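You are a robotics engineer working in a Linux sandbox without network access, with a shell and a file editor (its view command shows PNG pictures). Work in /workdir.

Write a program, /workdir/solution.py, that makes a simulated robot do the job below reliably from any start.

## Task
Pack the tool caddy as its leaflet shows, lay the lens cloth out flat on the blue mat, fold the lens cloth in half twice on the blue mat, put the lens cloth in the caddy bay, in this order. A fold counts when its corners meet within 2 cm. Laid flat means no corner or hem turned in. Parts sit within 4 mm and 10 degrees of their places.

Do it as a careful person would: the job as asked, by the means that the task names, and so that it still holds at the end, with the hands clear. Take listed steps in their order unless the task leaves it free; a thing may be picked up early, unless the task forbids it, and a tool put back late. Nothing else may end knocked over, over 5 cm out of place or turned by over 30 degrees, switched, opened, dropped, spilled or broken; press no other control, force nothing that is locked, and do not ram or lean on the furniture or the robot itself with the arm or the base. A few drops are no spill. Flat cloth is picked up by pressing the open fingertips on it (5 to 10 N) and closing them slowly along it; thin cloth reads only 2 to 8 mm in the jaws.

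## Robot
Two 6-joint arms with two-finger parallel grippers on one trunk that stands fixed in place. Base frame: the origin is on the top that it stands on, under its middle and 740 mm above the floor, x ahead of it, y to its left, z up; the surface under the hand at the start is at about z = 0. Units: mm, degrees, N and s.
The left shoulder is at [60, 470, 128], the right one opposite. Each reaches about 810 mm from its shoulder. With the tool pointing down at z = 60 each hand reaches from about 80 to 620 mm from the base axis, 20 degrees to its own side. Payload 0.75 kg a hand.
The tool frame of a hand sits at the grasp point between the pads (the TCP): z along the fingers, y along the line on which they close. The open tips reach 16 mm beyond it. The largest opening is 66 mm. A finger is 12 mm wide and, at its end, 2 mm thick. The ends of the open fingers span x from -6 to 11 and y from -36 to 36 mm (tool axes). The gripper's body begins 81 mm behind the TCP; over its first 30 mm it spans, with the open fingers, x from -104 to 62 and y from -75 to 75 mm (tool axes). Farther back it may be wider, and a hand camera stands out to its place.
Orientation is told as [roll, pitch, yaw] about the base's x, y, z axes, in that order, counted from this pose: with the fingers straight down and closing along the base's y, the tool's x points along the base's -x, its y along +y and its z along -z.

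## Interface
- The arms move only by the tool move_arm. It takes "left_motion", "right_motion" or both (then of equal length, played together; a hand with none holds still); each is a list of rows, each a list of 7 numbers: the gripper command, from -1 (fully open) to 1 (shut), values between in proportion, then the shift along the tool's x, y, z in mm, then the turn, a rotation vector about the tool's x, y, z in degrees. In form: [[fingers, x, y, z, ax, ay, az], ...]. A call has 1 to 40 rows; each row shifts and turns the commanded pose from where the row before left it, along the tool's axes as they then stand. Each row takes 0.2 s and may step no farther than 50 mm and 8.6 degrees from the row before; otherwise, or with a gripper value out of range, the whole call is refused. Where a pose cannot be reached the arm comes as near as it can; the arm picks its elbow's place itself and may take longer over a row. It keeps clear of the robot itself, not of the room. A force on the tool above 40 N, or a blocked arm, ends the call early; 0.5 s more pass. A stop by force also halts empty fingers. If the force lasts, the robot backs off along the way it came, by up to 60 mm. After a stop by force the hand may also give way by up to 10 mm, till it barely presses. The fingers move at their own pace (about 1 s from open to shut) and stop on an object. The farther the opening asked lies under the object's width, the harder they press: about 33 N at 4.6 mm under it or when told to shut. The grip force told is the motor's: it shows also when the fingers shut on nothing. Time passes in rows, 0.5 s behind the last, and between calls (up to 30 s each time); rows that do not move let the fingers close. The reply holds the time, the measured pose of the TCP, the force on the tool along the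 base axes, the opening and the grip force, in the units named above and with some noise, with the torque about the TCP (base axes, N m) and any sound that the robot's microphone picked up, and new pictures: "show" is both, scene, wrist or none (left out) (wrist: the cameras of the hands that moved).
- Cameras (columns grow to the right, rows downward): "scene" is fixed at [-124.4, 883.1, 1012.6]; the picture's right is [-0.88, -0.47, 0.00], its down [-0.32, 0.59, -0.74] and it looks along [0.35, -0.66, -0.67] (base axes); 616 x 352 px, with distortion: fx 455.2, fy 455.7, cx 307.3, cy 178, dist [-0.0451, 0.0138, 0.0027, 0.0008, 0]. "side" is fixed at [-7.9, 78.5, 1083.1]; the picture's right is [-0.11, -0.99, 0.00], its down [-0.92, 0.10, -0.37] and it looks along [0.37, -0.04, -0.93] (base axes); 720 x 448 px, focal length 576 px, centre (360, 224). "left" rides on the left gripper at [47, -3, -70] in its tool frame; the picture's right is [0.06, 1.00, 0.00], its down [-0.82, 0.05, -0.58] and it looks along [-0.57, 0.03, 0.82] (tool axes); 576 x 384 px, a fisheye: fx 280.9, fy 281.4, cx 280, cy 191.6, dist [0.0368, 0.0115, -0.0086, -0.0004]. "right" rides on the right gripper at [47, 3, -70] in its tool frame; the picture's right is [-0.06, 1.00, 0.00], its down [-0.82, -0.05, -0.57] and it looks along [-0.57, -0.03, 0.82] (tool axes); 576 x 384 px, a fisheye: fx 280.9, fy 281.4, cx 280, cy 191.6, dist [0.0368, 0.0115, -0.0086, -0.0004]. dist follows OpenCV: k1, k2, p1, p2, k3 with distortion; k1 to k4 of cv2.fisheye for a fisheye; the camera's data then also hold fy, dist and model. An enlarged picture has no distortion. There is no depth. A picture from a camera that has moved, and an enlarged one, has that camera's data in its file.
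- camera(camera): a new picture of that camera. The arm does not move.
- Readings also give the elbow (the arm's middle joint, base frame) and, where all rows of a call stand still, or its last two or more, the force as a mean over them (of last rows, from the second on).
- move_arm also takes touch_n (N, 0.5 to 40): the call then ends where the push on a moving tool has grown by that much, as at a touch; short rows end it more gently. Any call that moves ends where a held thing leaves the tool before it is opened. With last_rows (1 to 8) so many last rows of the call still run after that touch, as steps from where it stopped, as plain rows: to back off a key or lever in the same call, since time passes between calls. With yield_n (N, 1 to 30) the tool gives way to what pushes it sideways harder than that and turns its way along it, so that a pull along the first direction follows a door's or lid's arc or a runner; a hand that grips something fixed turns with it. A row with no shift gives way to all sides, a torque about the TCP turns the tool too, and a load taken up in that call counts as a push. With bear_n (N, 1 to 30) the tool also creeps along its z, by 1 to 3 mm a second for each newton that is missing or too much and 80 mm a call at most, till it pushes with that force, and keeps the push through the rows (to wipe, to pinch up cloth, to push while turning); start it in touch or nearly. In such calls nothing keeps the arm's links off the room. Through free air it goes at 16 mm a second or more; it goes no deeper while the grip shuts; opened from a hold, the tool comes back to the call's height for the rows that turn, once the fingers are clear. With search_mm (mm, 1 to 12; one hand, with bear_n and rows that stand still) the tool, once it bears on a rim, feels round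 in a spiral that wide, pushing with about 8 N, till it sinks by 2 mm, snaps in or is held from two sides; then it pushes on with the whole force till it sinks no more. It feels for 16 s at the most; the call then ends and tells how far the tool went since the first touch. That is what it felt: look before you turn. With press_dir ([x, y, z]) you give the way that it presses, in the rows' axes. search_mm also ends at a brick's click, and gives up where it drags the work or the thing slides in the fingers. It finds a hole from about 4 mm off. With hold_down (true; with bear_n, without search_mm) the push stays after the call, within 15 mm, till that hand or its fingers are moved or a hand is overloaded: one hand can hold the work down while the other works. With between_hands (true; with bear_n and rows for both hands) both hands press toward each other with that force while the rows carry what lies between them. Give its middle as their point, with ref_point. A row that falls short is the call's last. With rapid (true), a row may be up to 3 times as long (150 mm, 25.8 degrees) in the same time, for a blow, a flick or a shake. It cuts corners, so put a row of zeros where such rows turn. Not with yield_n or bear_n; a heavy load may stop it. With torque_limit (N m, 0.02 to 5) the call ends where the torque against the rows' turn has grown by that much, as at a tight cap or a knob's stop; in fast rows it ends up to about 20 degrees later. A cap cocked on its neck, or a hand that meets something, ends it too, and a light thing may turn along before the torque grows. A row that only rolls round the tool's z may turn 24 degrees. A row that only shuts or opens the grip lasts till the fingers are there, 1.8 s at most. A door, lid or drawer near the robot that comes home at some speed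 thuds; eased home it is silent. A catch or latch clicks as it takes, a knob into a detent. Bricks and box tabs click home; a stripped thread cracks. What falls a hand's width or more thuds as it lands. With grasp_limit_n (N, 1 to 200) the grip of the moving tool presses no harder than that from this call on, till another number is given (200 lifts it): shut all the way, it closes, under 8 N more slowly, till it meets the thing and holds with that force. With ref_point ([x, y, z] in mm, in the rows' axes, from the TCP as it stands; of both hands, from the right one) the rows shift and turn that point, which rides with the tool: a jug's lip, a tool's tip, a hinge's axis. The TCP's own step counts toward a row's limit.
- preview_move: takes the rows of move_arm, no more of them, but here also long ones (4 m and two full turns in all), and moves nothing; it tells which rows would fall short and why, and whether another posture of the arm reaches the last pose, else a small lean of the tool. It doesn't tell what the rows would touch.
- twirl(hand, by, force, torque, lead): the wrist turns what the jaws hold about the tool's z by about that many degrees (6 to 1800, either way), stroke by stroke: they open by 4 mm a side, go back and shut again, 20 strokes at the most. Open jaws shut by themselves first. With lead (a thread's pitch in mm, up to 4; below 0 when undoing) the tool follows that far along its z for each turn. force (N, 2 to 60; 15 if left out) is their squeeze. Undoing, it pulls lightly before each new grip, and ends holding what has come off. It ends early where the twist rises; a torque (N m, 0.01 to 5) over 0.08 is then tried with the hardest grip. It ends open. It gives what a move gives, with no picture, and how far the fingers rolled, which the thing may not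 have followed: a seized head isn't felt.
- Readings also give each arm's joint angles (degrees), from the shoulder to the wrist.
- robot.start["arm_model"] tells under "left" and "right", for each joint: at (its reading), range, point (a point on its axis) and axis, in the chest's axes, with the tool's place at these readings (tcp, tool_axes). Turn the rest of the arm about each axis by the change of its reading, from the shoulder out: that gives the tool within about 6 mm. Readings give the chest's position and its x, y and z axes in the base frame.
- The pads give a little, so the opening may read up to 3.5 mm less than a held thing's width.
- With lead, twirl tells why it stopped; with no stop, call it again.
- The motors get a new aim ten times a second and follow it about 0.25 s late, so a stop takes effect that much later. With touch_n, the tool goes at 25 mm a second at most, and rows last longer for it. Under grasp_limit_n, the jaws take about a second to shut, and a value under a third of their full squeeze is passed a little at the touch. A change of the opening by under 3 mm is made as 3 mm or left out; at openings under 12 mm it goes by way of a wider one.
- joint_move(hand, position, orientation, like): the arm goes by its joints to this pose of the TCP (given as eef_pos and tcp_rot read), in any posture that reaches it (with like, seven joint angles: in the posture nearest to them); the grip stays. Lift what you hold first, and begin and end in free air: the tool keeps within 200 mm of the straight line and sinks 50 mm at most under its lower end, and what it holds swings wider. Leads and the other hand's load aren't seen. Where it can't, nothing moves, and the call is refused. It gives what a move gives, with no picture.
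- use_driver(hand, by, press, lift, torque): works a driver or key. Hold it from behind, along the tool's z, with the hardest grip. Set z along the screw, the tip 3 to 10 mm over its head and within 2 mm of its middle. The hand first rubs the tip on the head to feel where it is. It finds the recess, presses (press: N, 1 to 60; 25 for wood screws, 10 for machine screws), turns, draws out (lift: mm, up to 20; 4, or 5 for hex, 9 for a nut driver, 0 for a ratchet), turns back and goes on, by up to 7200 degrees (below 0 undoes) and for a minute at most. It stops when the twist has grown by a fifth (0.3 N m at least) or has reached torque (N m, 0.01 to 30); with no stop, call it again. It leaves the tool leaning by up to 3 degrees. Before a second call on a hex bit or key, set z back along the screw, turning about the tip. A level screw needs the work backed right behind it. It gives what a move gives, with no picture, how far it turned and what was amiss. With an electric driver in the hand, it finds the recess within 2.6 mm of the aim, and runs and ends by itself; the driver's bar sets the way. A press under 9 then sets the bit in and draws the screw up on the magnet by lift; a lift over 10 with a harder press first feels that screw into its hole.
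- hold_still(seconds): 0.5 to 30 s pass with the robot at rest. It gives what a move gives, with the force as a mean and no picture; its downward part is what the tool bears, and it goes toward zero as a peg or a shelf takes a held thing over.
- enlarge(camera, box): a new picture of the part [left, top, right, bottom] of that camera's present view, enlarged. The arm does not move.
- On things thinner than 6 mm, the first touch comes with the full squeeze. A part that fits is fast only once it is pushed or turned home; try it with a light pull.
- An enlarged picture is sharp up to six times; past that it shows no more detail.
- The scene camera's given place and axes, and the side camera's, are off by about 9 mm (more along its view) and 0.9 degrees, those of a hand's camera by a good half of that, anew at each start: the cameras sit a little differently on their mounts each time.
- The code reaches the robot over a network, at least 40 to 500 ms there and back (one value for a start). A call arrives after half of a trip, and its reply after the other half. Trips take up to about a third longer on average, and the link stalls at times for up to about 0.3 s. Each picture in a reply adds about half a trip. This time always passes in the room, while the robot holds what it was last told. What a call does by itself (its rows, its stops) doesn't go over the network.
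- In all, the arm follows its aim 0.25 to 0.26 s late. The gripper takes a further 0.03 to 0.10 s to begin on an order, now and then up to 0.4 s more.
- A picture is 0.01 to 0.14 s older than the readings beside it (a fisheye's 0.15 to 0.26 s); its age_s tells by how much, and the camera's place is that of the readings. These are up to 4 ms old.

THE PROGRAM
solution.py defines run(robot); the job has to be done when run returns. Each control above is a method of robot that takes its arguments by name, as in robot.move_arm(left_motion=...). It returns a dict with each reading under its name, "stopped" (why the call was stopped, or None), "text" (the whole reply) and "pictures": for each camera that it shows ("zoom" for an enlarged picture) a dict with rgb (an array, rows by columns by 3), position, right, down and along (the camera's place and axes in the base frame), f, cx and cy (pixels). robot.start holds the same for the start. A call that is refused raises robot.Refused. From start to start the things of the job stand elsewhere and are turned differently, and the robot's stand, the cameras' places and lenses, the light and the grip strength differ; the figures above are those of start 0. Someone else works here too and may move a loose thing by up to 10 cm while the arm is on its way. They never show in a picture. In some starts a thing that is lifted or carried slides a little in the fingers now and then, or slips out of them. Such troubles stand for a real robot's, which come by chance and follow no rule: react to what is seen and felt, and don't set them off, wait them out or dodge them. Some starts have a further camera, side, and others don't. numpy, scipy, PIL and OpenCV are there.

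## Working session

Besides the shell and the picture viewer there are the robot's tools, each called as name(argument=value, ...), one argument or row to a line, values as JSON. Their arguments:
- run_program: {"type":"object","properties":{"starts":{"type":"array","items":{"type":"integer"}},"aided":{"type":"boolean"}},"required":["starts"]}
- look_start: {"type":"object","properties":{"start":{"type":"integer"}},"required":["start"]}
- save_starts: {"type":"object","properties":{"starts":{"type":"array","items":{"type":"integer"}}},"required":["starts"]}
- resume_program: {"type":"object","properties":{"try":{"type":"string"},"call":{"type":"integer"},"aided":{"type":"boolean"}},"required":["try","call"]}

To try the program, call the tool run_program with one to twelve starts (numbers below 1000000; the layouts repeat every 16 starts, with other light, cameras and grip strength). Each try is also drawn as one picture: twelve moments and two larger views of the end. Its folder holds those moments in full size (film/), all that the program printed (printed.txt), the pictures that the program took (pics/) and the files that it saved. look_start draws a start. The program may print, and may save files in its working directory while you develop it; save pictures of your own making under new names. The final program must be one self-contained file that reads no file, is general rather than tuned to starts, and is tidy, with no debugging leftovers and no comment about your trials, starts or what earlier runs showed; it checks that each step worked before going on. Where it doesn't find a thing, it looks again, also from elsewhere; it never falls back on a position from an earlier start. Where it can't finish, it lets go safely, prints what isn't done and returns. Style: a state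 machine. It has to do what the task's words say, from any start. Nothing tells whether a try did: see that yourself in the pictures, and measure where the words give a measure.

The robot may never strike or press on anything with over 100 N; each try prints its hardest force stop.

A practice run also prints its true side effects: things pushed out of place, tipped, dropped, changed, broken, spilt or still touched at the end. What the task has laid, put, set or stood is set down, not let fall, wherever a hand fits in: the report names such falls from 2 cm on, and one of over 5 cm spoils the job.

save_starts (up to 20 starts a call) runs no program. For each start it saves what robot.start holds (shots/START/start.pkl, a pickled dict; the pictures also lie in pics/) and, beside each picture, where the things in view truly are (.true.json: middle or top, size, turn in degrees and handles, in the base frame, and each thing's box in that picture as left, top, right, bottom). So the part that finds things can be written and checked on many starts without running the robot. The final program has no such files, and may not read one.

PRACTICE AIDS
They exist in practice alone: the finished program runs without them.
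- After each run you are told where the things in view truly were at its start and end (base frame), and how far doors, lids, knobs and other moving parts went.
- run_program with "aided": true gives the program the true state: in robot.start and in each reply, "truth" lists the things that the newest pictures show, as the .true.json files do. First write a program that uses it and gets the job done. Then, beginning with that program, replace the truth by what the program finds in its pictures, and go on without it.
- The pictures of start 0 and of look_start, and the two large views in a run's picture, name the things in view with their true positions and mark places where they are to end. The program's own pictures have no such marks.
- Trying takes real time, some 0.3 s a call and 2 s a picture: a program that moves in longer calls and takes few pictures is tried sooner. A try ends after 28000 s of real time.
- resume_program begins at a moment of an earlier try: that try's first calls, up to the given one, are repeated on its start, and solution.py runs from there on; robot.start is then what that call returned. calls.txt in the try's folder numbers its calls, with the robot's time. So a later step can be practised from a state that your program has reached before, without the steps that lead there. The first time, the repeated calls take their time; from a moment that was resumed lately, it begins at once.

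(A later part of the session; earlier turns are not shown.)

run_program(
  starts=[165,166,167,168,169,170,171,172,173,174,175,176],
)

```text
start 165: the program ran to its end; ended at 1381 s after 424 calls; force stops 1, the hardest at 40 N; side effects: none; picture: runs/058_start165/film.png
truly, at the start (base frame, mm): solder pump middle [439.0, -313.0, 11.0], turned -93.0 degrees; tip pack middle [446.0, -495.0, 17.0], turned -10.0 degrees; pocket multimeter middle [310.0, -254.0, 15.0], turned -165.0 degrees; meter battery middle [184.0, -344.0, 24.0], turned -108.0 degrees; meter battery middle [538.0, -531.0, 24.0], turned 104.0 degrees; flux bottle middle [673.0, -387.0, 39.0], turned -160.0 degrees; solder spool middle [126.0, -315.0, 15.0], turned 118.0 degrees; tip cleaner middle [507.0, -291.0, 14.0], turned -162.0 degrees; wire spool middle [527.0, -421.0, 17.0], turned -87.0 degrees; wire spool middle [576.0, -388.0, 17.0], turned 83.0 degrees; lens cloth middle [298.0, -471.0, 12.0], its own corners [[179.0, -413.0, 1.0], [181.0, -527.0, 1.0], [422.0, -507.0, 1.0], [414.0, -428.0, 1.0]], 42% lying open; blue mat top [370.0, 190.0, 2.0], turned -90.0 degrees; caddy bay top [482.0, -90.0, 7.0], turned -90.0 degrees; diode box middle [380.0, 395.0, 11.0], turned -86.0 degrees; brown mailer right inner wall middle [320.0, 478.0, 2.0], turned to 0.0 degrees (shut 90.0, open 0.0); brown mailer right back ear middle [402.0, 551.0, 2.0], turned to 0.0 degrees (shut 90.0, open 0.0)
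truly, at the end (base frame, mm): solder pump middle [238.0, -68.0, 23.0], turned -90.0 degrees; tip pack middle [238.0, -168.0, 29.0], turned 90.0 degrees; pocket multimeter middle [293.0, -37.0, 27.0], turned -90.0 degrees; meter battery middle [293.0, -132.0, 36.0], turned -90.0 degrees; meter battery middle [294.0, -100.0, 36.0], turned -90.0 degrees; flux bottle middle [293.0, -168.0, 51.0], turned -110.0 degrees; solder spool middle [361.0, -16.0, 27.0], turned 109.0 degrees; tip cleaner middle [362.0, -68.0, 26.0], turned -131.0 degrees; wire spool middle [362.0, -119.0, 29.0], turned -32.0 degrees; wire spool middle [363.0, -166.0, 29.0], turned 133.0 degrees; lens cloth middle [473.0, -87.0, 13.0], its own corners [[527.0, -18.0, 10.0], [532.0, -42.0, 15.0], [534.0, -30.0, 19.0], [528.0, -34.0, 11.0]], 27% lying open; blue mat top [370.0, 190.0, 2.0], turned -90.0 degrees; caddy bay top [482.0, -90.0, 7.0], turned -90.0 degrees; relay box middle [270.0, 395.0, 11.0], turned -90.0 degrees; brown mailer right inner wall middle [320.0, 478.0, 2.0], turned to 0.0 degrees (shut 90.0, open 0.0); diode box middle [380.0, 395.0, 11.0], turned -86.0 degrees
truly, parts that move: brown mailer right inner wall turns from 90 (shut) to 0 (open) degrees: 0 at the start, 0 to 0 on the way, 0 at the end; brown mailer right back ear turns from 90 (shut) to 0 (open) degrees: 0 at the start, 0 to 0 on the way, 0 at the end
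The caddy is packed, and the folded cloth lies in its bay.

start 166: the program ran to its end; ended at 1031 s after 352 calls; force stops 1, the hardest at 40 N; side effects: none; picture: runs/058_start166/film.png
truly, at the start (base frame, mm): solder pump middle [428.0, -392.0, 11.0], turned 4.0 degrees; tip pack middle [570.0, -544.0, 17.0], turned -81.0 degrees; pocket multimeter middle [75.0, -260.0, 15.0], turned -152.0 degrees; meter battery middle [547.0, -495.0, 24.0], turned -94.0 degrees; meter battery middle [462.0, -331.0, 24.0], turned 77.0 degrees; flux bottle middle [492.0, -504.0, 39.0], turned -119.0 degrees; solder spool middle [250.0, -359.0, 15.0], turned 111.0 degrees; tip cleaner middle [645.0, -440.0, 14.0], turned 8.0 degrees; wire spool middle [361.0, -333.0, 17.0], turned -117.0 degrees; wire spool middle [706.0, -495.0, 17.0], turned 53.0 degrees; lens cloth middle [325.0, -540.0, 11.0], its own corners [[203.0, -491.0, 1.0], [212.0, -603.0, 1.0], [452.0, -571.0, 1.0], [439.0, -493.0, 1.0]], 42% lying open; blue mat top [370.0, 90.0, 2.0], turned -90.0 degrees; caddy bay top [482.0, -190.0, 7.0], turned -90.0 degrees; brown mailer right back ear middle [401.0, 452.0, 2.0], turned to 0.0 degrees (shut 90.0, open 0.0); brown mailer right outer wall middle [320.0, 443.0, 2.0], turned to -0.0 degrees (shut 90.0, open 0.0); brown mailer back wall middle [403.0, 560.0, 2.0], turned to -0.0 degrees (shut 90.0, open 0.0)
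truly, at the end (base frame, mm): solder pump middle [239.0, -166.0, 23.0], turned -91.0 degrees; tip pack middle [239.0, -268.0, 29.0], turned -90.0 degrees; pocket multimeter middle [295.0, -137.0, 27.0], turned -90.0 degrees; meter battery middle [294.0, -200.0, 36.0], turned -90.0 degrees; meter battery middle [293.0, -232.0, 36.0], turned 90.0 degrees; flux bottle middle [295.0, -270.0, 51.0], turned -69.0 degrees; solder spool middle [362.0, -114.0, 27.0], turned 140.0 degrees; tip cleaner middle [363.0, -170.0, 26.0], turned 59.0 degrees; wire spool middle [362.0, -219.0, 29.0], turned -107.0 degrees; wire spool middle [363.0, -267.0, 29.0], turned 84.0 degrees; lens cloth middle [486.0, -188.0, 12.0], its own corners [[551.0, -138.0, 8.0], [549.0, -136.0, 23.0], [543.0, -127.0, 20.0], [545.0, -145.0, 10.0]], 27% lying open; blue mat top [370.0, 90.0, 2.0], turned -90.0 degrees; caddy bay top [482.0, -190.0, 7.0], turned -90.0 degrees; brown mailer right outer wall middle [320.0, 443.0, 2.0], turned to -0.0 degrees (shut 90.0, open 0.0); brown mailer right wall top middle [320.0, 410.0, 2.0], turned to 0.0 degrees (shut 90.0, open 0.0); brown mailer right inner wall middle [320.0, 378.0, 2.0], turned to 0.0 degrees (shut 90.0, open 0.0)
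truly, parts that move: brown mailer right back ear turns from 90 (shut) to 0 (open) degrees: 0 at the start, 0 to 0 on the way, 0 at the end; brown mailer right outer wall turns from 90 (shut) to 0 (open) degrees: -0 at the start, -0 to -0 on the way, -0 at the end; brown mailer back wall turns from 90 (shut) to 0 (open) degrees: -0 at the start, -0 to -0 on the way, -0 at the end; brown mailer right lid wing turns from 90 (shut) to 0 (open) degrees: 0 at the start, 0 to 0 on the way, 0 at the end; brown mailer right wall top turns from 90 (shut) to 0 (open) degrees: 0 at the start, 0 to 0 on the way, 0 at the end; brown mailer right inner wall turns from 90 (shut) to 0 (open) degrees: 0 at the start, 0 to 0 on the way, 0 at the end
The caddy is packed, and the folded cloth lies in its bay.

start 167: the program ran to its end; ended at 1133 s after 379 calls; force stops 0; side effects: none; picture: runs/058_start167/film.png
truly, at the start (base frame, mm): solder pump middle [439.0, -334.0, 11.0], turned 82.0 degrees; tip pack middle [306.0, -396.0, 17.0], turned 36.0 degrees; pocket multimeter middle [261.0, -314.0, 15.0], turned -94.0 degrees; meter battery middle [509.0, -326.0, 24.0], turned 45.0 degrees; meter battery middle [357.0, -298.0, 24.0], turned 82.0 degrees; flux bottle middle [641.0, -431.0, 39.0], turned 127.0 degrees; solder spool middle [94.0, -228.0, 15.0], turned 65.0 degrees; tip cleaner middle [370.0, -390.0, 14.0], turned 106.0 degrees; wire spool middle [550.0, -503.0, 17.0], turned -24.0 degrees; wire spool middle [115.0, -356.0, 17.0], turned 94.0 degrees; lens cloth middle [378.0, -514.0, 11.0], its own corners [[261.0, -452.0, 1.0], [260.0, -566.0, 1.0], [501.0, -552.0, 1.0], [495.0, -473.0, 1.0]], 42% lying open; blue mat top [370.0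, 140.0, 2.0], turned -90.0 degrees; caddy bay top [482.0, -140.0, 7.0], turned -90.0 degrees; brown mailer right back ear middle [402.0, 501.0, 2.0], turned to 0.0 degrees (shut 90.0, open 0.0); brown mailer right wall top middle [320.0, 460.0, 2.0], turned to 0.0 degrees (shut 90.0, open 0.0); brown mailer right outer wall middle [320.0, 492.0, 2.0], turned to -0.0 degrees (shut 90.0, open 0.0)
truly, at the end (base frame, mm): solder pump middle [238.0, -117.0, 23.0], turned -90.0 degrees; tip pack middle [238.0, -217.0, 29.0], turned 90.0 degrees; pocket multimeter middle [293.0, -89.0, 27.0], turned -90.0 degrees; meter battery middle [294.0, -150.0, 36.0], turned 90.0 degrees; meter battery middle [294.0, -181.0, 36.0], turned 90.0 degrees; flux bottle middle [294.0, -219.0, 51.0], turned 178.0 degrees; solder spool middle [363.0, -65.0, 27.0], turned 35.0 degrees; tip cleaner middle [362.0, -119.0, 26.0], turned 136.0 degrees; wire spool middle [361.0, -169.0, 29.0], turned 26.0 degrees; wire spool middle [363.0, -216.0, 29.0], turned 47.0 degrees; lens cloth middle [480.0, -143.0, 12.0], its own corners [[542.0, -98.0, 8.0], [546.0, -83.0, 20.0], [546.0, -82.0, 10.0], [517.0, -104.0, 10.0]], 28% lying open; blue mat top [370.0, 140.0, 2.0], turned -90.0 degrees; caddy bay top [482.0, -140.0, 7.0], turned -90.0 degrees; brown mailer right inner wall middle [320.0, 428.0, 2.0], turned to 0.0 degrees (shut 90.0, open 0.0); brown mailer right wall top middle [320.0, 460.0, 2.0], turned to 0.0 degrees (shut 90.0, open 0.0); brown mailer right outer wall middle [320.0, 492.0, 2.0], turned to -0.0 degrees (shut 90.0, open 0.0)
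truly, parts that move: brown mailer right back ear turns from 90 (shut) to 0 (open) degrees: 0 at the start, 0 to 0 on the way, 0 at the end; brown mailer right wall top turns from 90 (shut) to 0 (open) degrees: 0 at the start, 0 to 0 on the way, 0 at the end; brown mailer right outer wall turns from 90 (shut) to 0 (open) degrees: -0 at the start, -0 to -0 on the way, -0 at the end; brown mailer right inner wall turns from 90 (shut) to 0 (open) degrees: 0 at the start, 0 to 0 on the way, 0 at the end
The caddy is packed, and the folded cloth lies in its bay.

start 168: the program ran to its end; ended at 1031 s after 352 calls; force stops 1, the hardest at 45 N; side effects: none; picture: runs/058_start168/film.png
truly, at the start (base frame, mm): solder pump middle [470.0, -367.0, 11.0], turned 78.0 degrees; tip pack middle [584.0, -387.0, 17.0], turned -149.0 degrees; pocket multimeter middle [124.0, -284.0, 15.0], turned 83.0 degrees; meter battery middle [560.0, -307.0, 24.0], turned -111.0 degrees; meter battery middle [500.0, -496.0, 24.0], turned 76.0 degrees; flux bottle middle [313.0, -312.0, 39.0], turned 57.0 degrees; solder spool middle [238.0, -386.0, 15.0], turned 105.0 degrees; tip cleaner middle [534.0, -448.0, 14.0], turned 95.0 degrees; wire spool middle [319.0, -378.0, 17.0], turned -98.0 degrees; wire spool middle [373.0, -300.0, 17.0], turned -118.0 degrees; lens cloth middle [325.0, -490.0, 11.0], its own corners [[203.0, -441.0, 1.0], [212.0, -553.0, 1.0], [451.0, -521.0, 1.0], [439.0, -443.0, 1.0]], 42% lying open; blue mat top [370.0, 140.0, 2.0], turned -90.0 degrees; caddy bay top [482.0, -140.0, 7.0], turned -90.0 degrees; brown mailer right back ear middle [401.0, 502.0, 2.0], turned to 0.0 degrees (shut 90.0, open 0.0); brown mailer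 right wall top middle [320.0, 460.0, 2.0], turned to 0.0 degrees (shut 90.0, open 0.0); brown mailer right outer wall middle [320.0, 493.0, 2.0], turned to -0.0 degrees (shut 90.0, open 0.0)
truly, at the end (base frame, mm): solder pump middle [239.0, -117.0, 23.0], turned -90.0 degrees; tip pack middle [239.0, -217.0, 29.0], turned -90.0 degrees; pocket multimeter middle [293.0, -87.0, 27.0], turned -90.0 degrees; meter battery middle [293.0, -151.0, 36.0], turned -89.0 degrees; meter battery middle [293.0, -182.0, 36.0], turned 90.0 degrees; flux bottle middle [293.0, -220.0, 51.0], turned 67.0 degrees; solder spool middle [362.0, -65.0, 27.0], turned 135.0 degrees; tip cleaner middle [361.0, -120.0, 26.0], turned 146.0 degrees; wire spool middle [361.0, -170.0, 29.0], turned -49.0 degrees; wire spool middle [362.0, -217.0, 29.0], turned -68.0 degrees; lens cloth middle [478.0, -137.0, 12.0], its own corners [[534.0, -84.0, 9.0], [526.0, -94.0, 28.0], [545.0, -84.0, 22.0], [536.0, -88.0, 10.0]], 26% lying open; blue mat top [370.0, 140.0, 2.0], turned -90.0 degrees; caddy bay top [482.0, -140.0, 7.0], turned -90.0 degrees; brown mailer right inner wall middle [320.0, 428.0, 2.0], turned to 0.0 degrees (shut 90.0, open 0.0); brown mailer right wall top middle [320.0, 460.0, 2.0], turned to 0.0 degrees (shut 90.0, open 0.0); brown mailer right outer wall middle [320.0, 493.0, 2.0], turned to -0.0 degrees (shut 90.0, open 0.0)
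truly, parts that move: brown mailer right back ear turns from 90 (shut) to 0 (open) degrees: 0 at the start, 0 to 0 on the way, 0 at the end; brown mailer right wall top turns from 90 (shut) to 0 (open) degrees: 0 at the start, 0 to 0 on the way, 0 at the end; brown mailer right outer wall turns from 90 (shut) to 0 (open) degrees: -0 at the start, -0 to -0 on the way, -0 at the end; brown mailer right inner wall turns from 90 (shut) to 0 (open) degrees: 0 at the start, 0 to 0 on the way, 0 at the end
The caddy is packed, and the folded cloth lies in its bay.

start 169: the program ran to its end; ended at 1104 s after 329 calls; force stops 0; side effects: none; picture: runs/058_start169/film.png
truly, at the start (base frame, mm): solder pump middle [666.0, -552.0, 11.0], turned -173.0 degrees; tip pack middle [323.0, -399.0, 17.0], turned -56.0 degrees; pocket multimeter middle [221.0, -340.0, 15.0], turned -83.0 degrees; meter battery middle [703.0, -411.0, 24.0], turned 19.0 degrees; meter battery middle [469.0, -289.0, 24.0], turned 171.0 degrees; flux bottle middle [572.0, -417.0, 39.0], turned 147.0 degrees; solder spool middle [321.0, -322.0, 15.0], turned -98.0 degrees; tip cleaner middle [405.0, -302.0, 14.0], turned 167.0 degrees; wire spool middle [474.0, -343.0, 17.0], turned 62.0 degrees; wire spool middle [107.0, -250.0, 17.0], turned 90.0 degrees; lens cloth middle [342.0, -510.0, 11.0], its own corners [[214.0, -480.0, 1.0], [240.0, -589.0, 1.0], [471.0, -519.0, 1.0], [447.0, -444.0, 1.0]], 42% lying open; blue mat top [370.0, 140.0, 2.0], turned -90.0 degrees; caddy bay top [482.0, -140.0, 7.0], turned -90.0 degrees; brown mailer right back ear middle [401.0, 502.0, 2.0], turned to 0.0 degrees (shut 90.0, open 0.0); brown mailer right wall top middle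 [320.0, 460.0, 2.0], turned to 0.0 degrees (shut 90.0, open 0.0); brown mailer right outer wall middle [320.0, 493.0, 2.0], turned to -0.0 degrees (shut 90.0, open 0.0)
truly, at the end (base frame, mm): solder pump middle [239.0, -118.0, 23.0], turned -90.0 degrees; tip pack middle [239.0, -217.0, 29.0], turned -90.0 degrees; pocket multimeter middle [293.0, -88.0, 27.0], turned -90.0 degrees; meter battery middle [294.0, -150.0, 36.0], turned 90.0 degrees; meter battery middle [294.0, -181.0, 36.0], turned -90.0 degrees; flux bottle middle [294.0, -218.0, 51.0], turned -163.0 degrees; solder spool middle [362.0, -66.0, 27.0], turned -89.0 degrees; tip cleaner middle [363.0, -118.0, 26.0], turned -165.0 degrees; wire spool middle [362.0, -169.0, 29.0], turned 72.0 degrees; wire spool middle [362.0, -217.0, 29.0], turned 59.0 degrees; lens cloth middle [476.0, -140.0, 12.0], its own corners [[531.0, -79.0, 11.0], [522.0, -75.0, 20.0], [523.0, -73.0, 20.0], [527.0, -82.0, 12.0]], 26% lying open; blue mat top [370.0, 140.0, 2.0], turned -90.0 degrees; caddy bay top [482.0, -140.0, 7.0], turned -90.0 degrees; brown mailer right inner wall middle [320.0, 428.0, 2.0], turned to 0.0 degrees (shut 90.0, open 0.0); brown mailer right wall top middle [320.0, 460.0, 2.0], turned to 0.0 degrees (shut 90.0, open 0.0); brown mailer right outer wall middle [320.0, 493.0, 2.0], turned to -0.0 degrees (shut 90.0, open 0.0)
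truly, parts that move: brown mailer right back ear turns from 90 (shut) to 0 (open) degrees: 0 at the start, 0 to 0 on the way, 0 at the end; brown mailer right wall top turns from 90 (shut) to 0 (open) degrees: 0 at the start, 0 to 0 on the way, 0 at the end; brown mailer right outer wall turns from 90 (shut) to 0 (open) degrees: -0 at the start, -0 to -0 on the way, -0 at the end; brown mailer right inner wall turns from 90 (shut) to 0 (open) degrees: 0 at the start, 0 to 0 on the way, 0 at the end
The caddy is packed, and the folded cloth lies in its bay.

start 170: the program ran to its end; ended at 923 s after 309 calls; force stops 0; side effects: none; picture: runs/058_start170/film.png
truly, at the start (base frame, mm): solder pump middle [454.0, -391.0, 11.0], turned -110.0 degrees; tip pack middle [677.0, -612.0, 17.0], turned -11.0 degrees; pocket multimeter middle [246.0, -396.0, 15.0], turned -95.0 degrees; meter battery middle [545.0, -490.0, 24.0], turned -90.0 degrees; meter battery middle [504.0, -570.0, 24.0], turned 35.0 degrees; flux bottle middle [529.0, -356.0, 39.0], turned 111.0 degrees; solder spool middle [171.0, -322.0, 15.0], turned -121.0 degrees; tip cleaner middle [320.0, -366.0, 14.0], turned -164.0 degrees; wire spool middle [383.0, -432.0, 17.0], turned -123.0 degrees; wire spool middle [643.0, -500.0, 17.0], turned -51.0 degrees; lens cloth middle [322.0, -588.0, 11.0], its own corners [[198.0, -543.0, 1.0], [212.0, -655.0, 1.0], [449.0, -612.0, 1.0], [433.0, -534.0, 1.0]], 42% lying open; blue mat top [370.0, 90.0, 2.0], turned -90.0 degrees; caddy bay top [482.0, -190.0, 7.0], turned -90.0 degrees; brown mailer right back ear middle [401.0, 452.0, 2.0], turned to 0.0 degrees (shut 90.0, open 0.0); brown mailer right outer wall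 middle [320.0, 443.0, 2.0], turned to -0.0 degrees (shut 90.0, open 0.0); brown mailer right lid wing middle [485.0, 462.0, 2.0], turned to 0.0 degrees (shut 90.0, open 0.0)
truly, at the end (base frame, mm): solder pump middle [238.0, -167.0, 23.0], turned -90.0 degrees; tip pack middle [239.0, -267.0, 29.0], turned 90.0 degrees; pocket multimeter middle [294.0, -138.0, 27.0], turned -90.0 degrees; meter battery middle [293.0, -231.0, 36.0], turned -90.0 degrees; meter battery middle [293.0, -201.0, 36.0], turned 90.0 degrees; flux bottle middle [295.0, -269.0, 51.0], turned 140.0 degrees; solder spool middle [362.0, -116.0, 27.0], turned -132.0 degrees; tip cleaner middle [361.0, -170.0, 26.0], turned -134.0 degrees; wire spool middle [362.0, -219.0, 29.0], turned -73.0 degrees; wire spool middle [363.0, -266.0, 29.0], turned -21.0 degrees; lens cloth middle [478.0, -184.0, 13.0], its own corners [[536.0, -130.0, 10.0], [530.0, -140.0, 31.0], [535.0, -123.0, 25.0], [528.0, -122.0, 20.0]], 27% lying open; blue mat top [370.0, 90.0, 2.0], turned -90.0 degrees; caddy bay top [482.0, -190.0, 7.0], turned -90.0 degrees; brown mailer right outer wall middle [320.0, 443.0, 2.0], turned to -0.0 degrees (shut 90.0, open 0.0); brown mailer right wall top middle [320.0, 410.0, 2.0], turned to 0.0 degrees (shut 90.0, open 0.0); brown mailer right inner wall middle [320.0, 378.0, 2.0], turned to 0.0 degrees (shut 90.0, open 0.0)
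truly, parts that move: brown mailer right back ear turns from 90 (shut) to 0 (open) degrees: 0 at the start, 0 to 0 on the way, 0 at the end; brown mailer right outer wall turns from 90 (shut) to 0 (open) degrees: -0 at the start, -0 to -0 on the way, -0 at the end; brown mailer right lid wing turns from 90 (shut) to 0 (open) degrees: 0 at the start, 0 to 0 on the way, 0 at the end; brown mailer right wall top turns from 90 (shut) to 0 (open) degrees: 0 at the start, 0 to 0 on the way, 0 at the end; brown mailer right inner wall turns from 90 (shut) to 0 (open) degrees: 0 at the start, 0 to 0 on the way, 0 at the end
The caddy is packed, and the folded cloth lies in its bay.

start 171: the program ran to its end; ended at 943 s after 325 calls; force stops 0; side effects: none; picture: runs/058_start171/film.png
truly, at the start (base frame, mm): solder pump middle [515.0, -421.0, 11.0], turned -103.0 degrees; tip pack middle [507.0, -288.0, 17.0], turned 39.0 degrees; pocket multimeter middle [235.0, -405.0, 15.0], turned -176.0 degrees; meter battery middle [461.0, -546.0, 24.0], turned 19.0 degrees; meter battery middle [436.0, -306.0, 24.0], turned -179.0 degrees; flux bottle middle [627.0, -496.0, 39.0], turned 161.0 degrees; solder spool middle [362.0, -303.0, 15.0], turned 58.0 degrees; tip cleaner middle [427.0, -408.0, 14.0], turned -114.0 degrees; wire spool middle [698.0, -419.0, 17.0], turned 56.0 degrees; wire spool middle [146.0, -327.0, 17.0], turned 158.0 degrees; lens cloth middle [325.0, -490.0, 11.0], its own corners [[203.0, -441.0, 1.0], [212.0, -554.0, 1.0], [451.0, -521.0, 1.0], [439.0, -444.0, 1.0]], 42% lying open; blue mat top [370.0, 140.0, 2.0], turned -90.0 degrees; caddy bay top [482.0, -140.0, 7.0], turned -90.0 degrees; tool caddy middle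 [392.0, -140.0, 14.0], turned -90.0 degrees; relay box middle [270.0, 345.0, 11.0], turned -90.0 degrees; diode box middle [380.0, 345.0, 11.0], turned -86.0 degrees
truly, at the end (base frame, mm): solder pump middle [238.0, -118.0, 23.0], turned -90.0 degrees; tip pack middle [239.0, -218.0, 29.0], turned 90.0 degrees; pocket multimeter middle [294.0, -89.0, 27.0], turned -90.0 degrees; meter battery middle [293.0, -182.0, 36.0], turned 90.0 degrees; meter battery middle [293.0, -151.0, 36.0], turned -90.0 degrees; flux bottle middle [293.0, -220.0, 51.0], turned -150.0 degrees; solder spool middle [362.0, -65.0, 27.0], turned 87.0 degrees; tip cleaner middle [361.0, -120.0, 26.0], turned -85.0 degrees; wire spool middle [361.0, -170.0, 29.0], turned 86.0 degrees; wire spool middle [362.0, -217.0, 29.0], turned 148.0 degrees; lens cloth middle [471.0, -145.0, 12.0], its own corners [[520.0, -77.0, 8.0], [525.0, -101.0, 28.0], [524.0, -81.0, 15.0], [513.0, -74.0, 17.0]], 27% lying open; blue mat top [370.0, 140.0, 2.0], turned -90.0 degrees; caddy bay top [482.0, -140.0, 7.0], turned -90.0 degrees; brown mailer right inner wall middle [320.0, 428.0, 2.0], turned to 0.0 degrees (shut 90.0, open 0.0); brown mailer right wall top middle [320.0, 460.0, 2.0], turned to 0.0 degrees (shut 90.0, open 0.0); brown mailer right outer wall middle [320.0, 492.0, 2.0], turned to -0.0 degrees (shut 90.0, open 0.0)
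truly, parts that move: brown mailer right inner wall turns from 90 (shut) to 0 (open) degrees: 0 at the start, 0 to 0 on the way, 0 at the end; brown mailer right wall top turns from 90 (shut) to 0 (open) degrees: 0 at the start, 0 to 0 on the way, 0 at the end; brown mailer right outer wall turns from 90 (shut) to 0 (open) degrees: -0 at the start, -0 to -0 on the way, -0 at the end; brown mailer right front ear turns from 90 (shut) to 0 (open) degrees: -0 at the start, -0 to -0 on the way, -0 at the end
The caddy is packed, and the folded cloth lies in its bay.

start 172: the program ran to its end; ended at 937 s after 312 calls; force stops 0; side effects: none; picture: runs/058_start172/film.png
truly, at the start (base frame, mm): solder pump middle [542.0, -578.0, 11.0], turned 16.0 degrees; tip pack middle [547.0, -420.0, 17.0], turned 83.0 degrees; pocket multimeter middle [87.0, -278.0, 15.0], turned 59.0 degrees; meter battery middle [470.0, -421.0, 24.0], turned -86.0 degrees; meter battery middle [500.0, -354.0, 24.0], turned 104.0 degrees; flux bottle middle [257.0, -342.0, 39.0], turned -131.0 degrees; solder spool middle [408.0, -321.0, 15.0], turned 68.0 degrees; tip cleaner middle [233.0, -406.0, 14.0], turned -5.0 degrees; wire spool middle [524.0, -305.0, 17.0], turned 17.0 degrees; wire spool middle [327.0, -391.0, 17.0], turned -122.0 degrees; lens cloth middle [300.0, -511.0, 12.0], its own corners [[175.0, -471.0, 1.0], [192.0, -582.0, 1.0], [428.0, -531.0, 1.0], [410.0, -454.0, 1.0]], 42% lying open; blue mat top [370.0, 140.0, 2.0], turned -90.0 degrees; caddy bay top [482.0, -140.0, 7.0], turned -90.0 degrees; brown mailer right back ear middle [402.0, 501.0, 2.0], turned to 0.0 degrees (shut 90.0, open 0.0); brown mailer right wall top middle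 [320.0, 460.0, 2.0], turned to 0.0 degrees (shut 90.0, open 0.0); brown mailer right outer wall middle [320.0, 492.0, 2.0], turned to -0.0 degrees (shut 90.0, open 0.0)
truly, at the end (base frame, mm): solder pump middle [240.0, -118.0, 23.0], turned -90.0 degrees; tip pack middle [238.0, -217.0, 29.0], turned 90.0 degrees; pocket multimeter middle [294.0, -89.0, 27.0], turned -90.0 degrees; meter battery middle [294.0, -181.0, 36.0], turned -90.0 degrees; meter battery middle [293.0, -149.0, 36.0], turned 90.0 degrees; flux bottle middle [294.0, -219.0, 51.0], turned -122.0 degrees; solder spool middle [362.0, -65.0, 27.0], turned 98.0 degrees; tip cleaner middle [363.0, -119.0, 26.0], turned 25.0 degrees; wire spool middle [362.0, -169.0, 29.0], turned 47.0 degrees; wire spool middle [363.0, -216.0, 29.0], turned -93.0 degrees; lens cloth middle [479.0, -132.0, 12.0], its own corners [[533.0, -75.0, 8.0], [538.0, -86.0, 26.0], [535.0, -69.0, 22.0], [530.0, -69.0, 14.0]], 27% lying open; blue mat top [370.0, 140.0, 2.0], turned -90.0 degrees; caddy bay top [482.0, -140.0, 7.0], turned -90.0 degrees; brown mailer right inner wall middle [320.0, 428.0, 2.0], turned to 0.0 degrees (shut 90.0, open 0.0); brown mailer right wall top middle [320.0, 460.0, 2.0], turned to 0.0 degrees (shut 90.0, open 0.0); brown mailer right outer wall middle [320.0, 492.0, 2.0], turned to -0.0 degrees (shut 90.0, open 0.0)
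truly, parts that move: brown mailer right back ear turns from 90 (shut) to 0 (open) degrees: 0 at the start, 0 to 0 on the way, 0 at the end; brown mailer right wall top turns from 90 (shut) to 0 (open) degrees: 0 at the start, 0 to 0 on the way, 0 at the end; brown mailer right outer wall turns from 90 (shut) to 0 (open) degrees: -0 at the start, -0 to -0 on the way, -0 at the end; brown mailer right inner wall turns from 90 (shut) to 0 (open) degrees: 0 at the start, 0 to 0 on the way, 0 at the end
The caddy is packed, and the folded cloth lies in its bay.

start 173: the program ran to its end; ended at 955 s after 306 calls; force stops 1, the hardest at 46 N; side effects: none; picture: runs/058_start173/film.png
truly, at the start (base frame, mm): solder pump middle [306.0, -391.0, 11.0], turned -167.0 degrees; tip pack middle [590.0, -460.0, 17.0], turned 45.0 degrees; pocket multimeter middle [135.0, -301.0, 15.0], turned -106.0 degrees; meter battery middle [492.0, -474.0, 24.0], turned -98.0 degrees; meter battery middle [478.0, -556.0, 24.0], turned 100.0 degrees; flux bottle middle [468.0, -330.0, 39.0], turned -45.0 degrees; solder spool middle [303.0, -312.0, 15.0], turned -129.0 degrees; tip cleaner middle [470.0, -399.0, 14.0], turned -158.0 degrees; wire spool middle [542.0, -550.0, 17.0], turned 160.0 degrees; wire spool middle [397.0, -315.0, 17.0], turned 171.0 degrees; lens cloth middle [301.0, -526.0, 11.0], its own corners [[181.0, -470.0, 1.0], [186.0, -584.0, 1.0], [426.0, -559.0, 1.0], [417.0, -482.0, 1.0]], 42% lying open; blue mat top [370.0, 140.0, 2.0], turned -90.0 degrees; caddy bay top [482.0, -140.0, 7.0], turned -90.0 degrees; tool caddy middle [392.0, -140.0, 14.0], turned -90.0 degrees; relay box middle [270.0, 345.0, 11.0], turned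 -90.0 degrees; diode box middle [380.0, 345.0, 11.0], turned -86.0 degrees
truly, at the end (base frame, mm): solder pump middle [238.0, -117.0, 23.0], turned -90.0 degrees; tip pack middle [239.0, -218.0, 29.0], turned 90.0 degrees; pocket multimeter middle [293.0, -89.0, 27.0], turned -90.0 degrees; meter battery middle [294.0, -181.0, 36.0], turned -90.0 degrees; meter battery middle [293.0, -151.0, 36.0], turned 90.0 degrees; flux bottle middle [293.0, -219.0, 51.0], turned -15.0 degrees; solder spool middle [363.0, -64.0, 27.0], turned -118.0 degrees; tip cleaner middle [361.0, -120.0, 26.0], turned -148.0 degrees; wire spool middle [362.0, -170.0, 29.0], turned -149.0 degrees; wire spool middle [362.0, -218.0, 29.0], turned -179.0 degrees; lens cloth middle [466.0, -144.0, 13.0], its own corners [[516.0, -79.0, 15.0], [518.0, -90.0, 23.0], [511.0, -81.0, 25.0], [504.0, -70.0, 20.0]], 26% lying open; blue mat top [370.0, 140.0, 2.0], turned -90.0 degrees; caddy bay top [482.0, -140.0, 7.0], turned -90.0 degrees; brown mailer right inner wall middle [320.0, 428.0, 2.0], turned to 0.0 degrees (shut 90.0, open 0.0); brown mailer right wall top middle [320.0, 460.0, 2.0], turned to 0.0 degrees (shut 90.0, open 0.0); brown mailer right outer wall middle [320.0, 493.0, 2.0], turned to -0.0 degrees (shut 90.0, open 0.0)
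truly, parts that move: brown mailer right inner wall turns from 90 (shut) to 0 (open) degrees: 0 at the start, 0 to 0 on the way, 0 at the end; brown mailer right wall top turns from 90 (shut) to 0 (open) degrees: 0 at the start, 0 to 0 on the way, 0 at the end; brown mailer right outer wall turns from 90 (shut) to 0 (open) degrees: -0 at the start, -0 to -0 on the way, -0 at the end
The caddy is packed, and the folded cloth lies in its bay.

start 174: the program ran to its end; ended at 1188 s after 370 calls; force stops 2, the hardest at 40 N; side effects: none; picture: runs/058_start174/film.png
truly, at the start (base frame, mm): solder pump middle [496.0, -362.0, 11.0], turned -86.0 degrees; tip pack middle [363.0, -299.0, 17.0], turned 78.0 degrees; pocket multimeter middle [131.0, -189.0, 15.0], turned -59.0 degrees; meter battery middle [634.0, -433.0, 24.0], turned -83.0 degrees; meter battery middle [579.0, -488.0, 24.0], turned -126.0 degrees; flux bottle middle [416.0, -305.0, 39.0], turned 49.0 degrees; solder spool middle [164.0, -296.0, 15.0], turned -92.0 degrees; tip cleaner middle [393.0, -405.0, 14.0], turned -141.0 degrees; wire spool middle [554.0, -356.0, 17.0], turned -2.0 degrees; wire spool middle [642.0, -568.0, 17.0], turned 12.0 degrees; lens cloth middle [301.0, -527.0, 11.0], its own corners [[187.0, -462.0, 1.0], [182.0, -575.0, 1.0], [423.0, -572.0, 1.0], [420.0, -494.0, 1.0]], 42% lying open; blue mat top [370.0, 140.0, 2.0], turned -90.0 degrees; caddy bay top [482.0, -140.0, 7.0], turned -90.0 degrees; brown mailer right back ear middle [402.0, 501.0, 2.0], turned to 0.0 degrees (shut 90.0, open 0.0); brown mailer right wall top middle [320.0, 460.0, 2.0], turned to 0.0 degrees (shut 90.0, open 0.0); brown mailer right outer wall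 middle [320.0, 492.0, 2.0], turned to -0.0 degrees (shut 90.0, open 0.0)
truly, at the end (base frame, mm): solder pump middle [238.0, -117.0, 23.0], turned -90.0 degrees; tip pack middle [239.0, -218.0, 29.0], turned 90.0 degrees; pocket multimeter middle [294.0, -89.0, 27.0], turned -90.0 degrees; meter battery middle [295.0, -182.0, 36.0], turned 90.0 degrees; meter battery middle [294.0, -150.0, 36.0], turned -90.0 degrees; flux bottle middle [295.0, -218.0, 51.0], turned 78.0 degrees; solder spool middle [362.0, -65.0, 27.0], turned -103.0 degrees; tip cleaner middle [363.0, -119.0, 26.0], turned -110.0 degrees; wire spool middle [361.0, -169.0, 29.0], turned 67.0 degrees; wire spool middle [361.0, -217.0, 29.0], turned 62.0 degrees; lens cloth middle [475.0, -145.0, 12.0], its own corners [[532.0, -92.0, 9.0], [528.0, -81.0, 19.0], [534.0, -79.0, 10.0], [523.0, -90.0, 10.0]], 27% lying open; blue mat top [370.0, 140.0, 2.0], turned -90.0 degrees; caddy bay top [482.0, -140.0, 7.0], turned -90.0 degrees; brown mailer right inner wall middle [320.0, 428.0, 2.0], turned to 0.0 degrees (shut 90.0, open 0.0); brown mailer right wall top middle [320.0, 460.0, 2.0], turned to 0.0 degrees (shut 90.0, open 0.0); relay box middle [270.0, 345.0, 11.0], turned -90.0 degrees
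truly, parts that move: brown mailer right back ear turns from 90 (shut) to 0 (open) degrees: 0 at the start, 0 to 0 on the way, 0 at the end; brown mailer right wall top turns from 90 (shut) to 0 (open) degrees: 0 at the start, 0 to 0 on the way, 0 at the end; brown mailer right outer wall turns from 90 (shut) to 0 (open) degrees: -0 at the start, -0 to -0 on the way, -0 at the end; brown mailer right inner wall turns from 90 (shut) to 0 (open) degrees: 0 at the start, 0 to 0 on the way, 0 at the end
The caddy is packed, and the folded cloth lies in its bay.

start 175: the program ran to its end; ended at 1011 s after 307 calls; force stops 0; side effects: none; picture: runs/058_start175/film.png
truly, at the start (base frame, mm): solder pump middle [483.0, -425.0, 11.0], turned 87.0 degrees; tip pack middle [420.0, -367.0, 17.0], turned -88.0 degrees; pocket multimeter middle [269.0, -393.0, 15.0], turned 170.0 degrees; meter battery middle [558.0, -426.0, 24.0], turned 104.0 degrees; meter battery middle [578.0, -537.0, 24.0], turned 144.0 degrees; flux bottle middle [309.0, -314.0, 39.0], turned 110.0 degrees; solder spool middle [180.0, -410.0, 15.0], turned -86.0 degrees; tip cleaner middle [43.0, -196.0, 14.0], turned -36.0 degrees; wire spool middle [431.0, -304.0, 17.0], turned -90.0 degrees; wire spool middle [355.0, -380.0, 17.0], turned -19.0 degrees; lens cloth middle [325.0, -490.0, 11.0], its own corners [[203.0, -441.0, 1.0], [212.0, -554.0, 1.0], [451.0, -521.0, 1.0], [439.0, -444.0, 1.0]], 42% lying open; blue mat top [370.0, 140.0, 2.0], turned -90.0 degrees; caddy bay top [482.0, -140.0, 7.0], turned -90.0 degrees; brown mailer right back ear middle [402.0, 501.0, 2.0], turned to 0.0 degrees (shut 90.0, open 0.0); brown mailer right wall top middle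 [320.0, 460.0, 2.0], turned to 0.0 degrees (shut 90.0, open 0.0); brown mailer right outer wall middle [320.0, 492.0, 2.0], turned to -0.0 degrees (shut 90.0, open 0.0)
truly, at the end (base frame, mm): solder pump middle [239.0, -118.0, 23.0], turned -90.0 degrees; tip pack middle [239.0, -218.0, 29.0], turned -90.0 degrees; pocket multimeter middle [294.0, -88.0, 27.0], turned -90.0 degrees; meter battery middle [294.0, -181.0, 36.0], turned 91.0 degrees; meter battery middle [294.0, -150.0, 36.0], turned -90.0 degrees; flux bottle middle [294.0, -218.0, 51.0], turned 120.0 degrees; solder spool middle [362.0, -66.0, 27.0], turned -61.0 degrees; tip cleaner middle [362.0, -119.0, 26.0], turned -79.0 degrees; wire spool middle [361.0, -169.0, 29.0], turned -83.0 degrees; wire spool middle [362.0, -217.0, 29.0], turned 11.0 degrees; lens cloth middle [478.0, -134.0, 13.0], its own corners [[530.0, -79.0, 10.0], [534.0, -81.0, 18.0], [537.0, -72.0, 13.0], [529.0, -81.0, 11.0]], 26% lying open; blue mat top [370.0, 140.0, 2.0], turned -90.0 degrees; caddy bay top [482.0, -140.0, 7.0], turned -90.0 degrees; brown mailer right inner wall middle [320.0, 428.0, 2.0], turned to 0.0 degrees (shut 90.0, open 0.0); brown mailer right wall top middle [320.0, 460.0, 2.0], turned to 0.0 degrees (shut 90.0, open 0.0); brown mailer right outer wall middle [320.0, 492.0, 2.0], turned to -0.0 degrees (shut 90.0, open 0.0)
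truly, parts that move: brown mailer right back ear turns from 90 (shut) to 0 (open) degrees: 0 at the start, 0 to 0 on the way, 0 at the end; brown mailer right wall top turns from 90 (shut) to 0 (open) degrees: 0 at the start, 0 to 0 on the way, 0 at the end; brown mailer right outer wall turns from 90 (shut) to 0 (open) degrees: -0 at the start, -0 to -0 on the way, -0 at the end; brown mailer right inner wall turns from 90 (shut) to 0 (open) degrees: 0 at the start, 0 to 0 on the way, 0 at the end
The caddy is packed, and the folded cloth lies in its bay.

start 176: the program ran to its end; ended at 1098 s after 382 calls; force stops 0; side effects: none; picture: runs/058_start176/film.png
truly, at the start (base frame, mm): solder pump middle [511.0, -397.0, 11.0], turned 91.0 degrees; tip pack middle [489.0, -264.0, 17.0], turned 170.0 degrees; pocket multimeter middle [224.0, -276.0, 15.0], turned -86.0 degrees; meter battery middle [436.0, -285.0, 24.0], turned -5.0 degrees; meter battery middle [322.0, -268.0, 24.0], turned 44.0 degrees; flux bottle middle [621.0, -468.0, 39.0], turned 178.0 degrees; solder spool middle [91.0, -232.0, 15.0], turned -4.0 degrees; tip cleaner middle [152.0, -346.0, 14.0], turned 83.0 degrees; wire spool middle [394.0, -521.0, 17.0], turned -64.0 degrees; wire spool middle [547.0, -254.0, 17.0], turned -142.0 degrees; lens cloth middle [325.0, -440.0, 11.0], its own corners [[203.0, -391.0, 1.0], [212.0, -504.0, 1.0], [451.0, -471.0, 1.0], [439.0, -394.0, 1.0]], 42% lying open; blue mat top [370.0, 190.0, 2.0], turned -90.0 degrees; caddy bay top [482.0, -90.0, 7.0], turned -90.0 degrees; diode box middle [380.0, 395.0, 11.0], turned -86.0 degrees; brown mailer right inner wall middle [320.0, 478.0, 2.0], turned to 0.0 degrees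 (shut 90.0, open 0.0); brown mailer right back ear middle [402.0, 551.0, 2.0], turned to 0.0 degrees (shut 90.0, open 0.0)
truly, at the end (base frame, mm): solder pump middle [238.0, -69.0, 24.0], turned -90.0 degrees; tip pack middle [239.0, -166.0, 29.0], turned 91.0 degrees; pocket multimeter middle [293.0, -39.0, 27.0], turned -90.0 degrees; meter battery middle [293.0, -131.0, 36.0], turned 91.0 degrees; meter battery middle [293.0, -100.0, 36.0], turned 90.0 degrees; flux bottle middle [294.0, -168.0, 51.0], turned -132.0 degrees; solder spool middle [363.0, -14.0, 27.0], turned -34.0 degrees; tip cleaner middle [362.0, -68.0, 26.0], turned 73.0 degrees; wire spool middle [361.0, -119.0, 29.0], turned -14.0 degrees; wire spool middle [361.0, -167.0, 29.0], turned -133.0 degrees; lens cloth middle [479.0, -79.0, 12.0], its own corners [[553.0, -46.0, 12.0], [531.0, -30.0, 8.0], [539.0, -26.0, 8.0], [526.0, -9.0, 16.0]], 28% lying open; blue mat top [370.0, 190.0, 2.0], turned -90.0 degrees; caddy bay top [482.0, -90.0, 7.0], turned -90.0 degrees; relay box middle [270.0, 395.0, 11.0], turned -90.0 degrees; brown mailer right inner wall middle [320.0, 478.0, 2.0], turned to 0.0 degrees (shut 90.0, open 0.0); diode box middle [380.0, 395.0, 11.0], turned -86.0 degrees
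truly, parts that move: brown mailer right inner wall turns from 90 (shut) to 0 (open) degrees: 0 at the start, 0 to 0 on the way, 0 at the end; brown mailer right back ear turns from 90 (shut) to 0 (open) degrees: 0 at the start, 0 to 0 on the way, 0 at the end
The caddy is packed, and the folded cloth lies in its bay.
```

```bash
cd /workdir && cp solution.py solution_058.py && python3 - <<'E'
import numpy as np
C={165:[[527,-18,10],[532,-42,15],[534,-30,19],[528,-34,11]],
166:[[551,-138,8],[549,-136,23],[543,-127,20],[545,-145,10]],
167:[[542,-98,8],[546,-83,20],[546,-82,10],[517,-104,10]],
168:[[534,-84,9],[526,-94,28],[545,-84,22],[536,-88,10]],
169:[[531,-79,11],[522,-75,20],[523,-73,20],[527,-82,12]],
170:[[536,-130,10],[530,-140,31],[535,-123,25],[528,-122,20]],
171:[[520,-77,8],[525,-101,28],[524,-81,15],[513,-74,17]],
172:[[533,-75,8],[538,-86,26],[535,-69,22],[530,-69,14]],
173:[[516,-79,15],[518,-90,23],[511,-81,25],[504,-70,20]],
174:[[532,-92,9],[528,-81,19],[534,-79,10],[523,-90,10]],
175:[[530,-79,10],[534,-81,18],[537,-72,13],[529,-81,11]],
176:[[553,-46,12],[531,-30,8],[539,-26,8],[526,-9,16]]}
for s,c in C.items():
    c=np.array(c,float); D=np.linalg.norm(c[:,None,:2]-c[None,:,:2],axis=-1); D3=np.linalg.norm(c[:,None]-c[None],axis=-1)
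    print(s,'spread %.1f 3d %.1f'%(D.max(),D3.max()),'fold1 pairs %.0f %.0f'%(D[0,3],D[1,2]),'fold2 pairs %.0f %.0f'%(D[0,1],D[2,3]),'centroid %.0f'%np.linalg.norm(c[:,:2]-c[:,:2].mean(0),axis=1).max(), (c[1:,:2]-c[0,:2]).astype(int).tolist())
E
ls runs/058_start176 runs/058_start176/film; ls runs/058_start176/pics | wc -l
```

```text
165 spread 24.5 3d 25.0 fold1 pairs 16 12 fold2 pairs 25 7 centroid 13 [[5, -24], [7, -12], [1, -16]]
166 spread 18.1 3d 20.7 fold1 pairs 9 11 fold2 pairs 3 18 centroid 10 [[-2, 2], [-8, 11], [-6, -7]]
167 spread 36.4 3d 37.2 fold1 pairs 26 1 fold2 pairs 16 36 centroid 24 [[4, 15], [4, 16], [-25, -6]]
168 spread 21.5 3d 22.9 fold1 pairs 4 21 fold2 pairs 13 10 centroid 11 [[-8, -10], [11, 0], [2, -4]]
169 spread 10.0 3d 13.5 fold1 pairs 5 2 fold2 pairs 10 10 centroid 6 [[-9, 4], [-8, 6], [-4, -3]]
170 spread 18.1 3d 24.0 fold1 pairs 11 18 fold2 pairs 12 7 centroid 11 [[-6, -10], [-1, 7], [-8, 8]]
171 spread 29.5 3d 31.6 fold1 pairs 8 20 fold2 pairs 25 13 centroid 18 [[5, -24], [4, -4], [-7, 3]]
172 spread 18.8 3d 22.3 fold1 pairs 7 17 fold2 pairs 12 5 centroid 12 [[5, -11], [2, 6], [-3, 6]]
173 spread 24.4 3d 24.6 fold1 pairs 15 11 fold2 pairs 11 13 centroid 13 [[2, -11], [-5, -2], [-12, 9]]
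174 spread 15.6 3d 15.6 fold1 pairs 9 6 fold2 pairs 12 16 centroid 8 [[-4, 11], [2, 13], [-9, 2]]
175 spread 12.0 3d 12.2 fold1 pairs 2 9 fold2 pairs 4 12 centroid 8 [[4, -2], [7, 7], [-1, -2]]
176 spread 45.8 3d 46.0 fold1 pairs 46 9 fold2 pairs 27 21 centroid 24 [[-22, 16], [-14, 20], [-27, 37]]
runs/058_start176:
calls.txt
film
film.png
pics
printed.txt
solution.py

runs/058_start176/film:
00_0s.png
01_52s.png
02_80s.png
03_132s.png
04_194s.png
05_273s.png
06_341s.png
07_480s.png
08_665s.png
09_870s.png
10_971s.png
11_1098s.png
372
```

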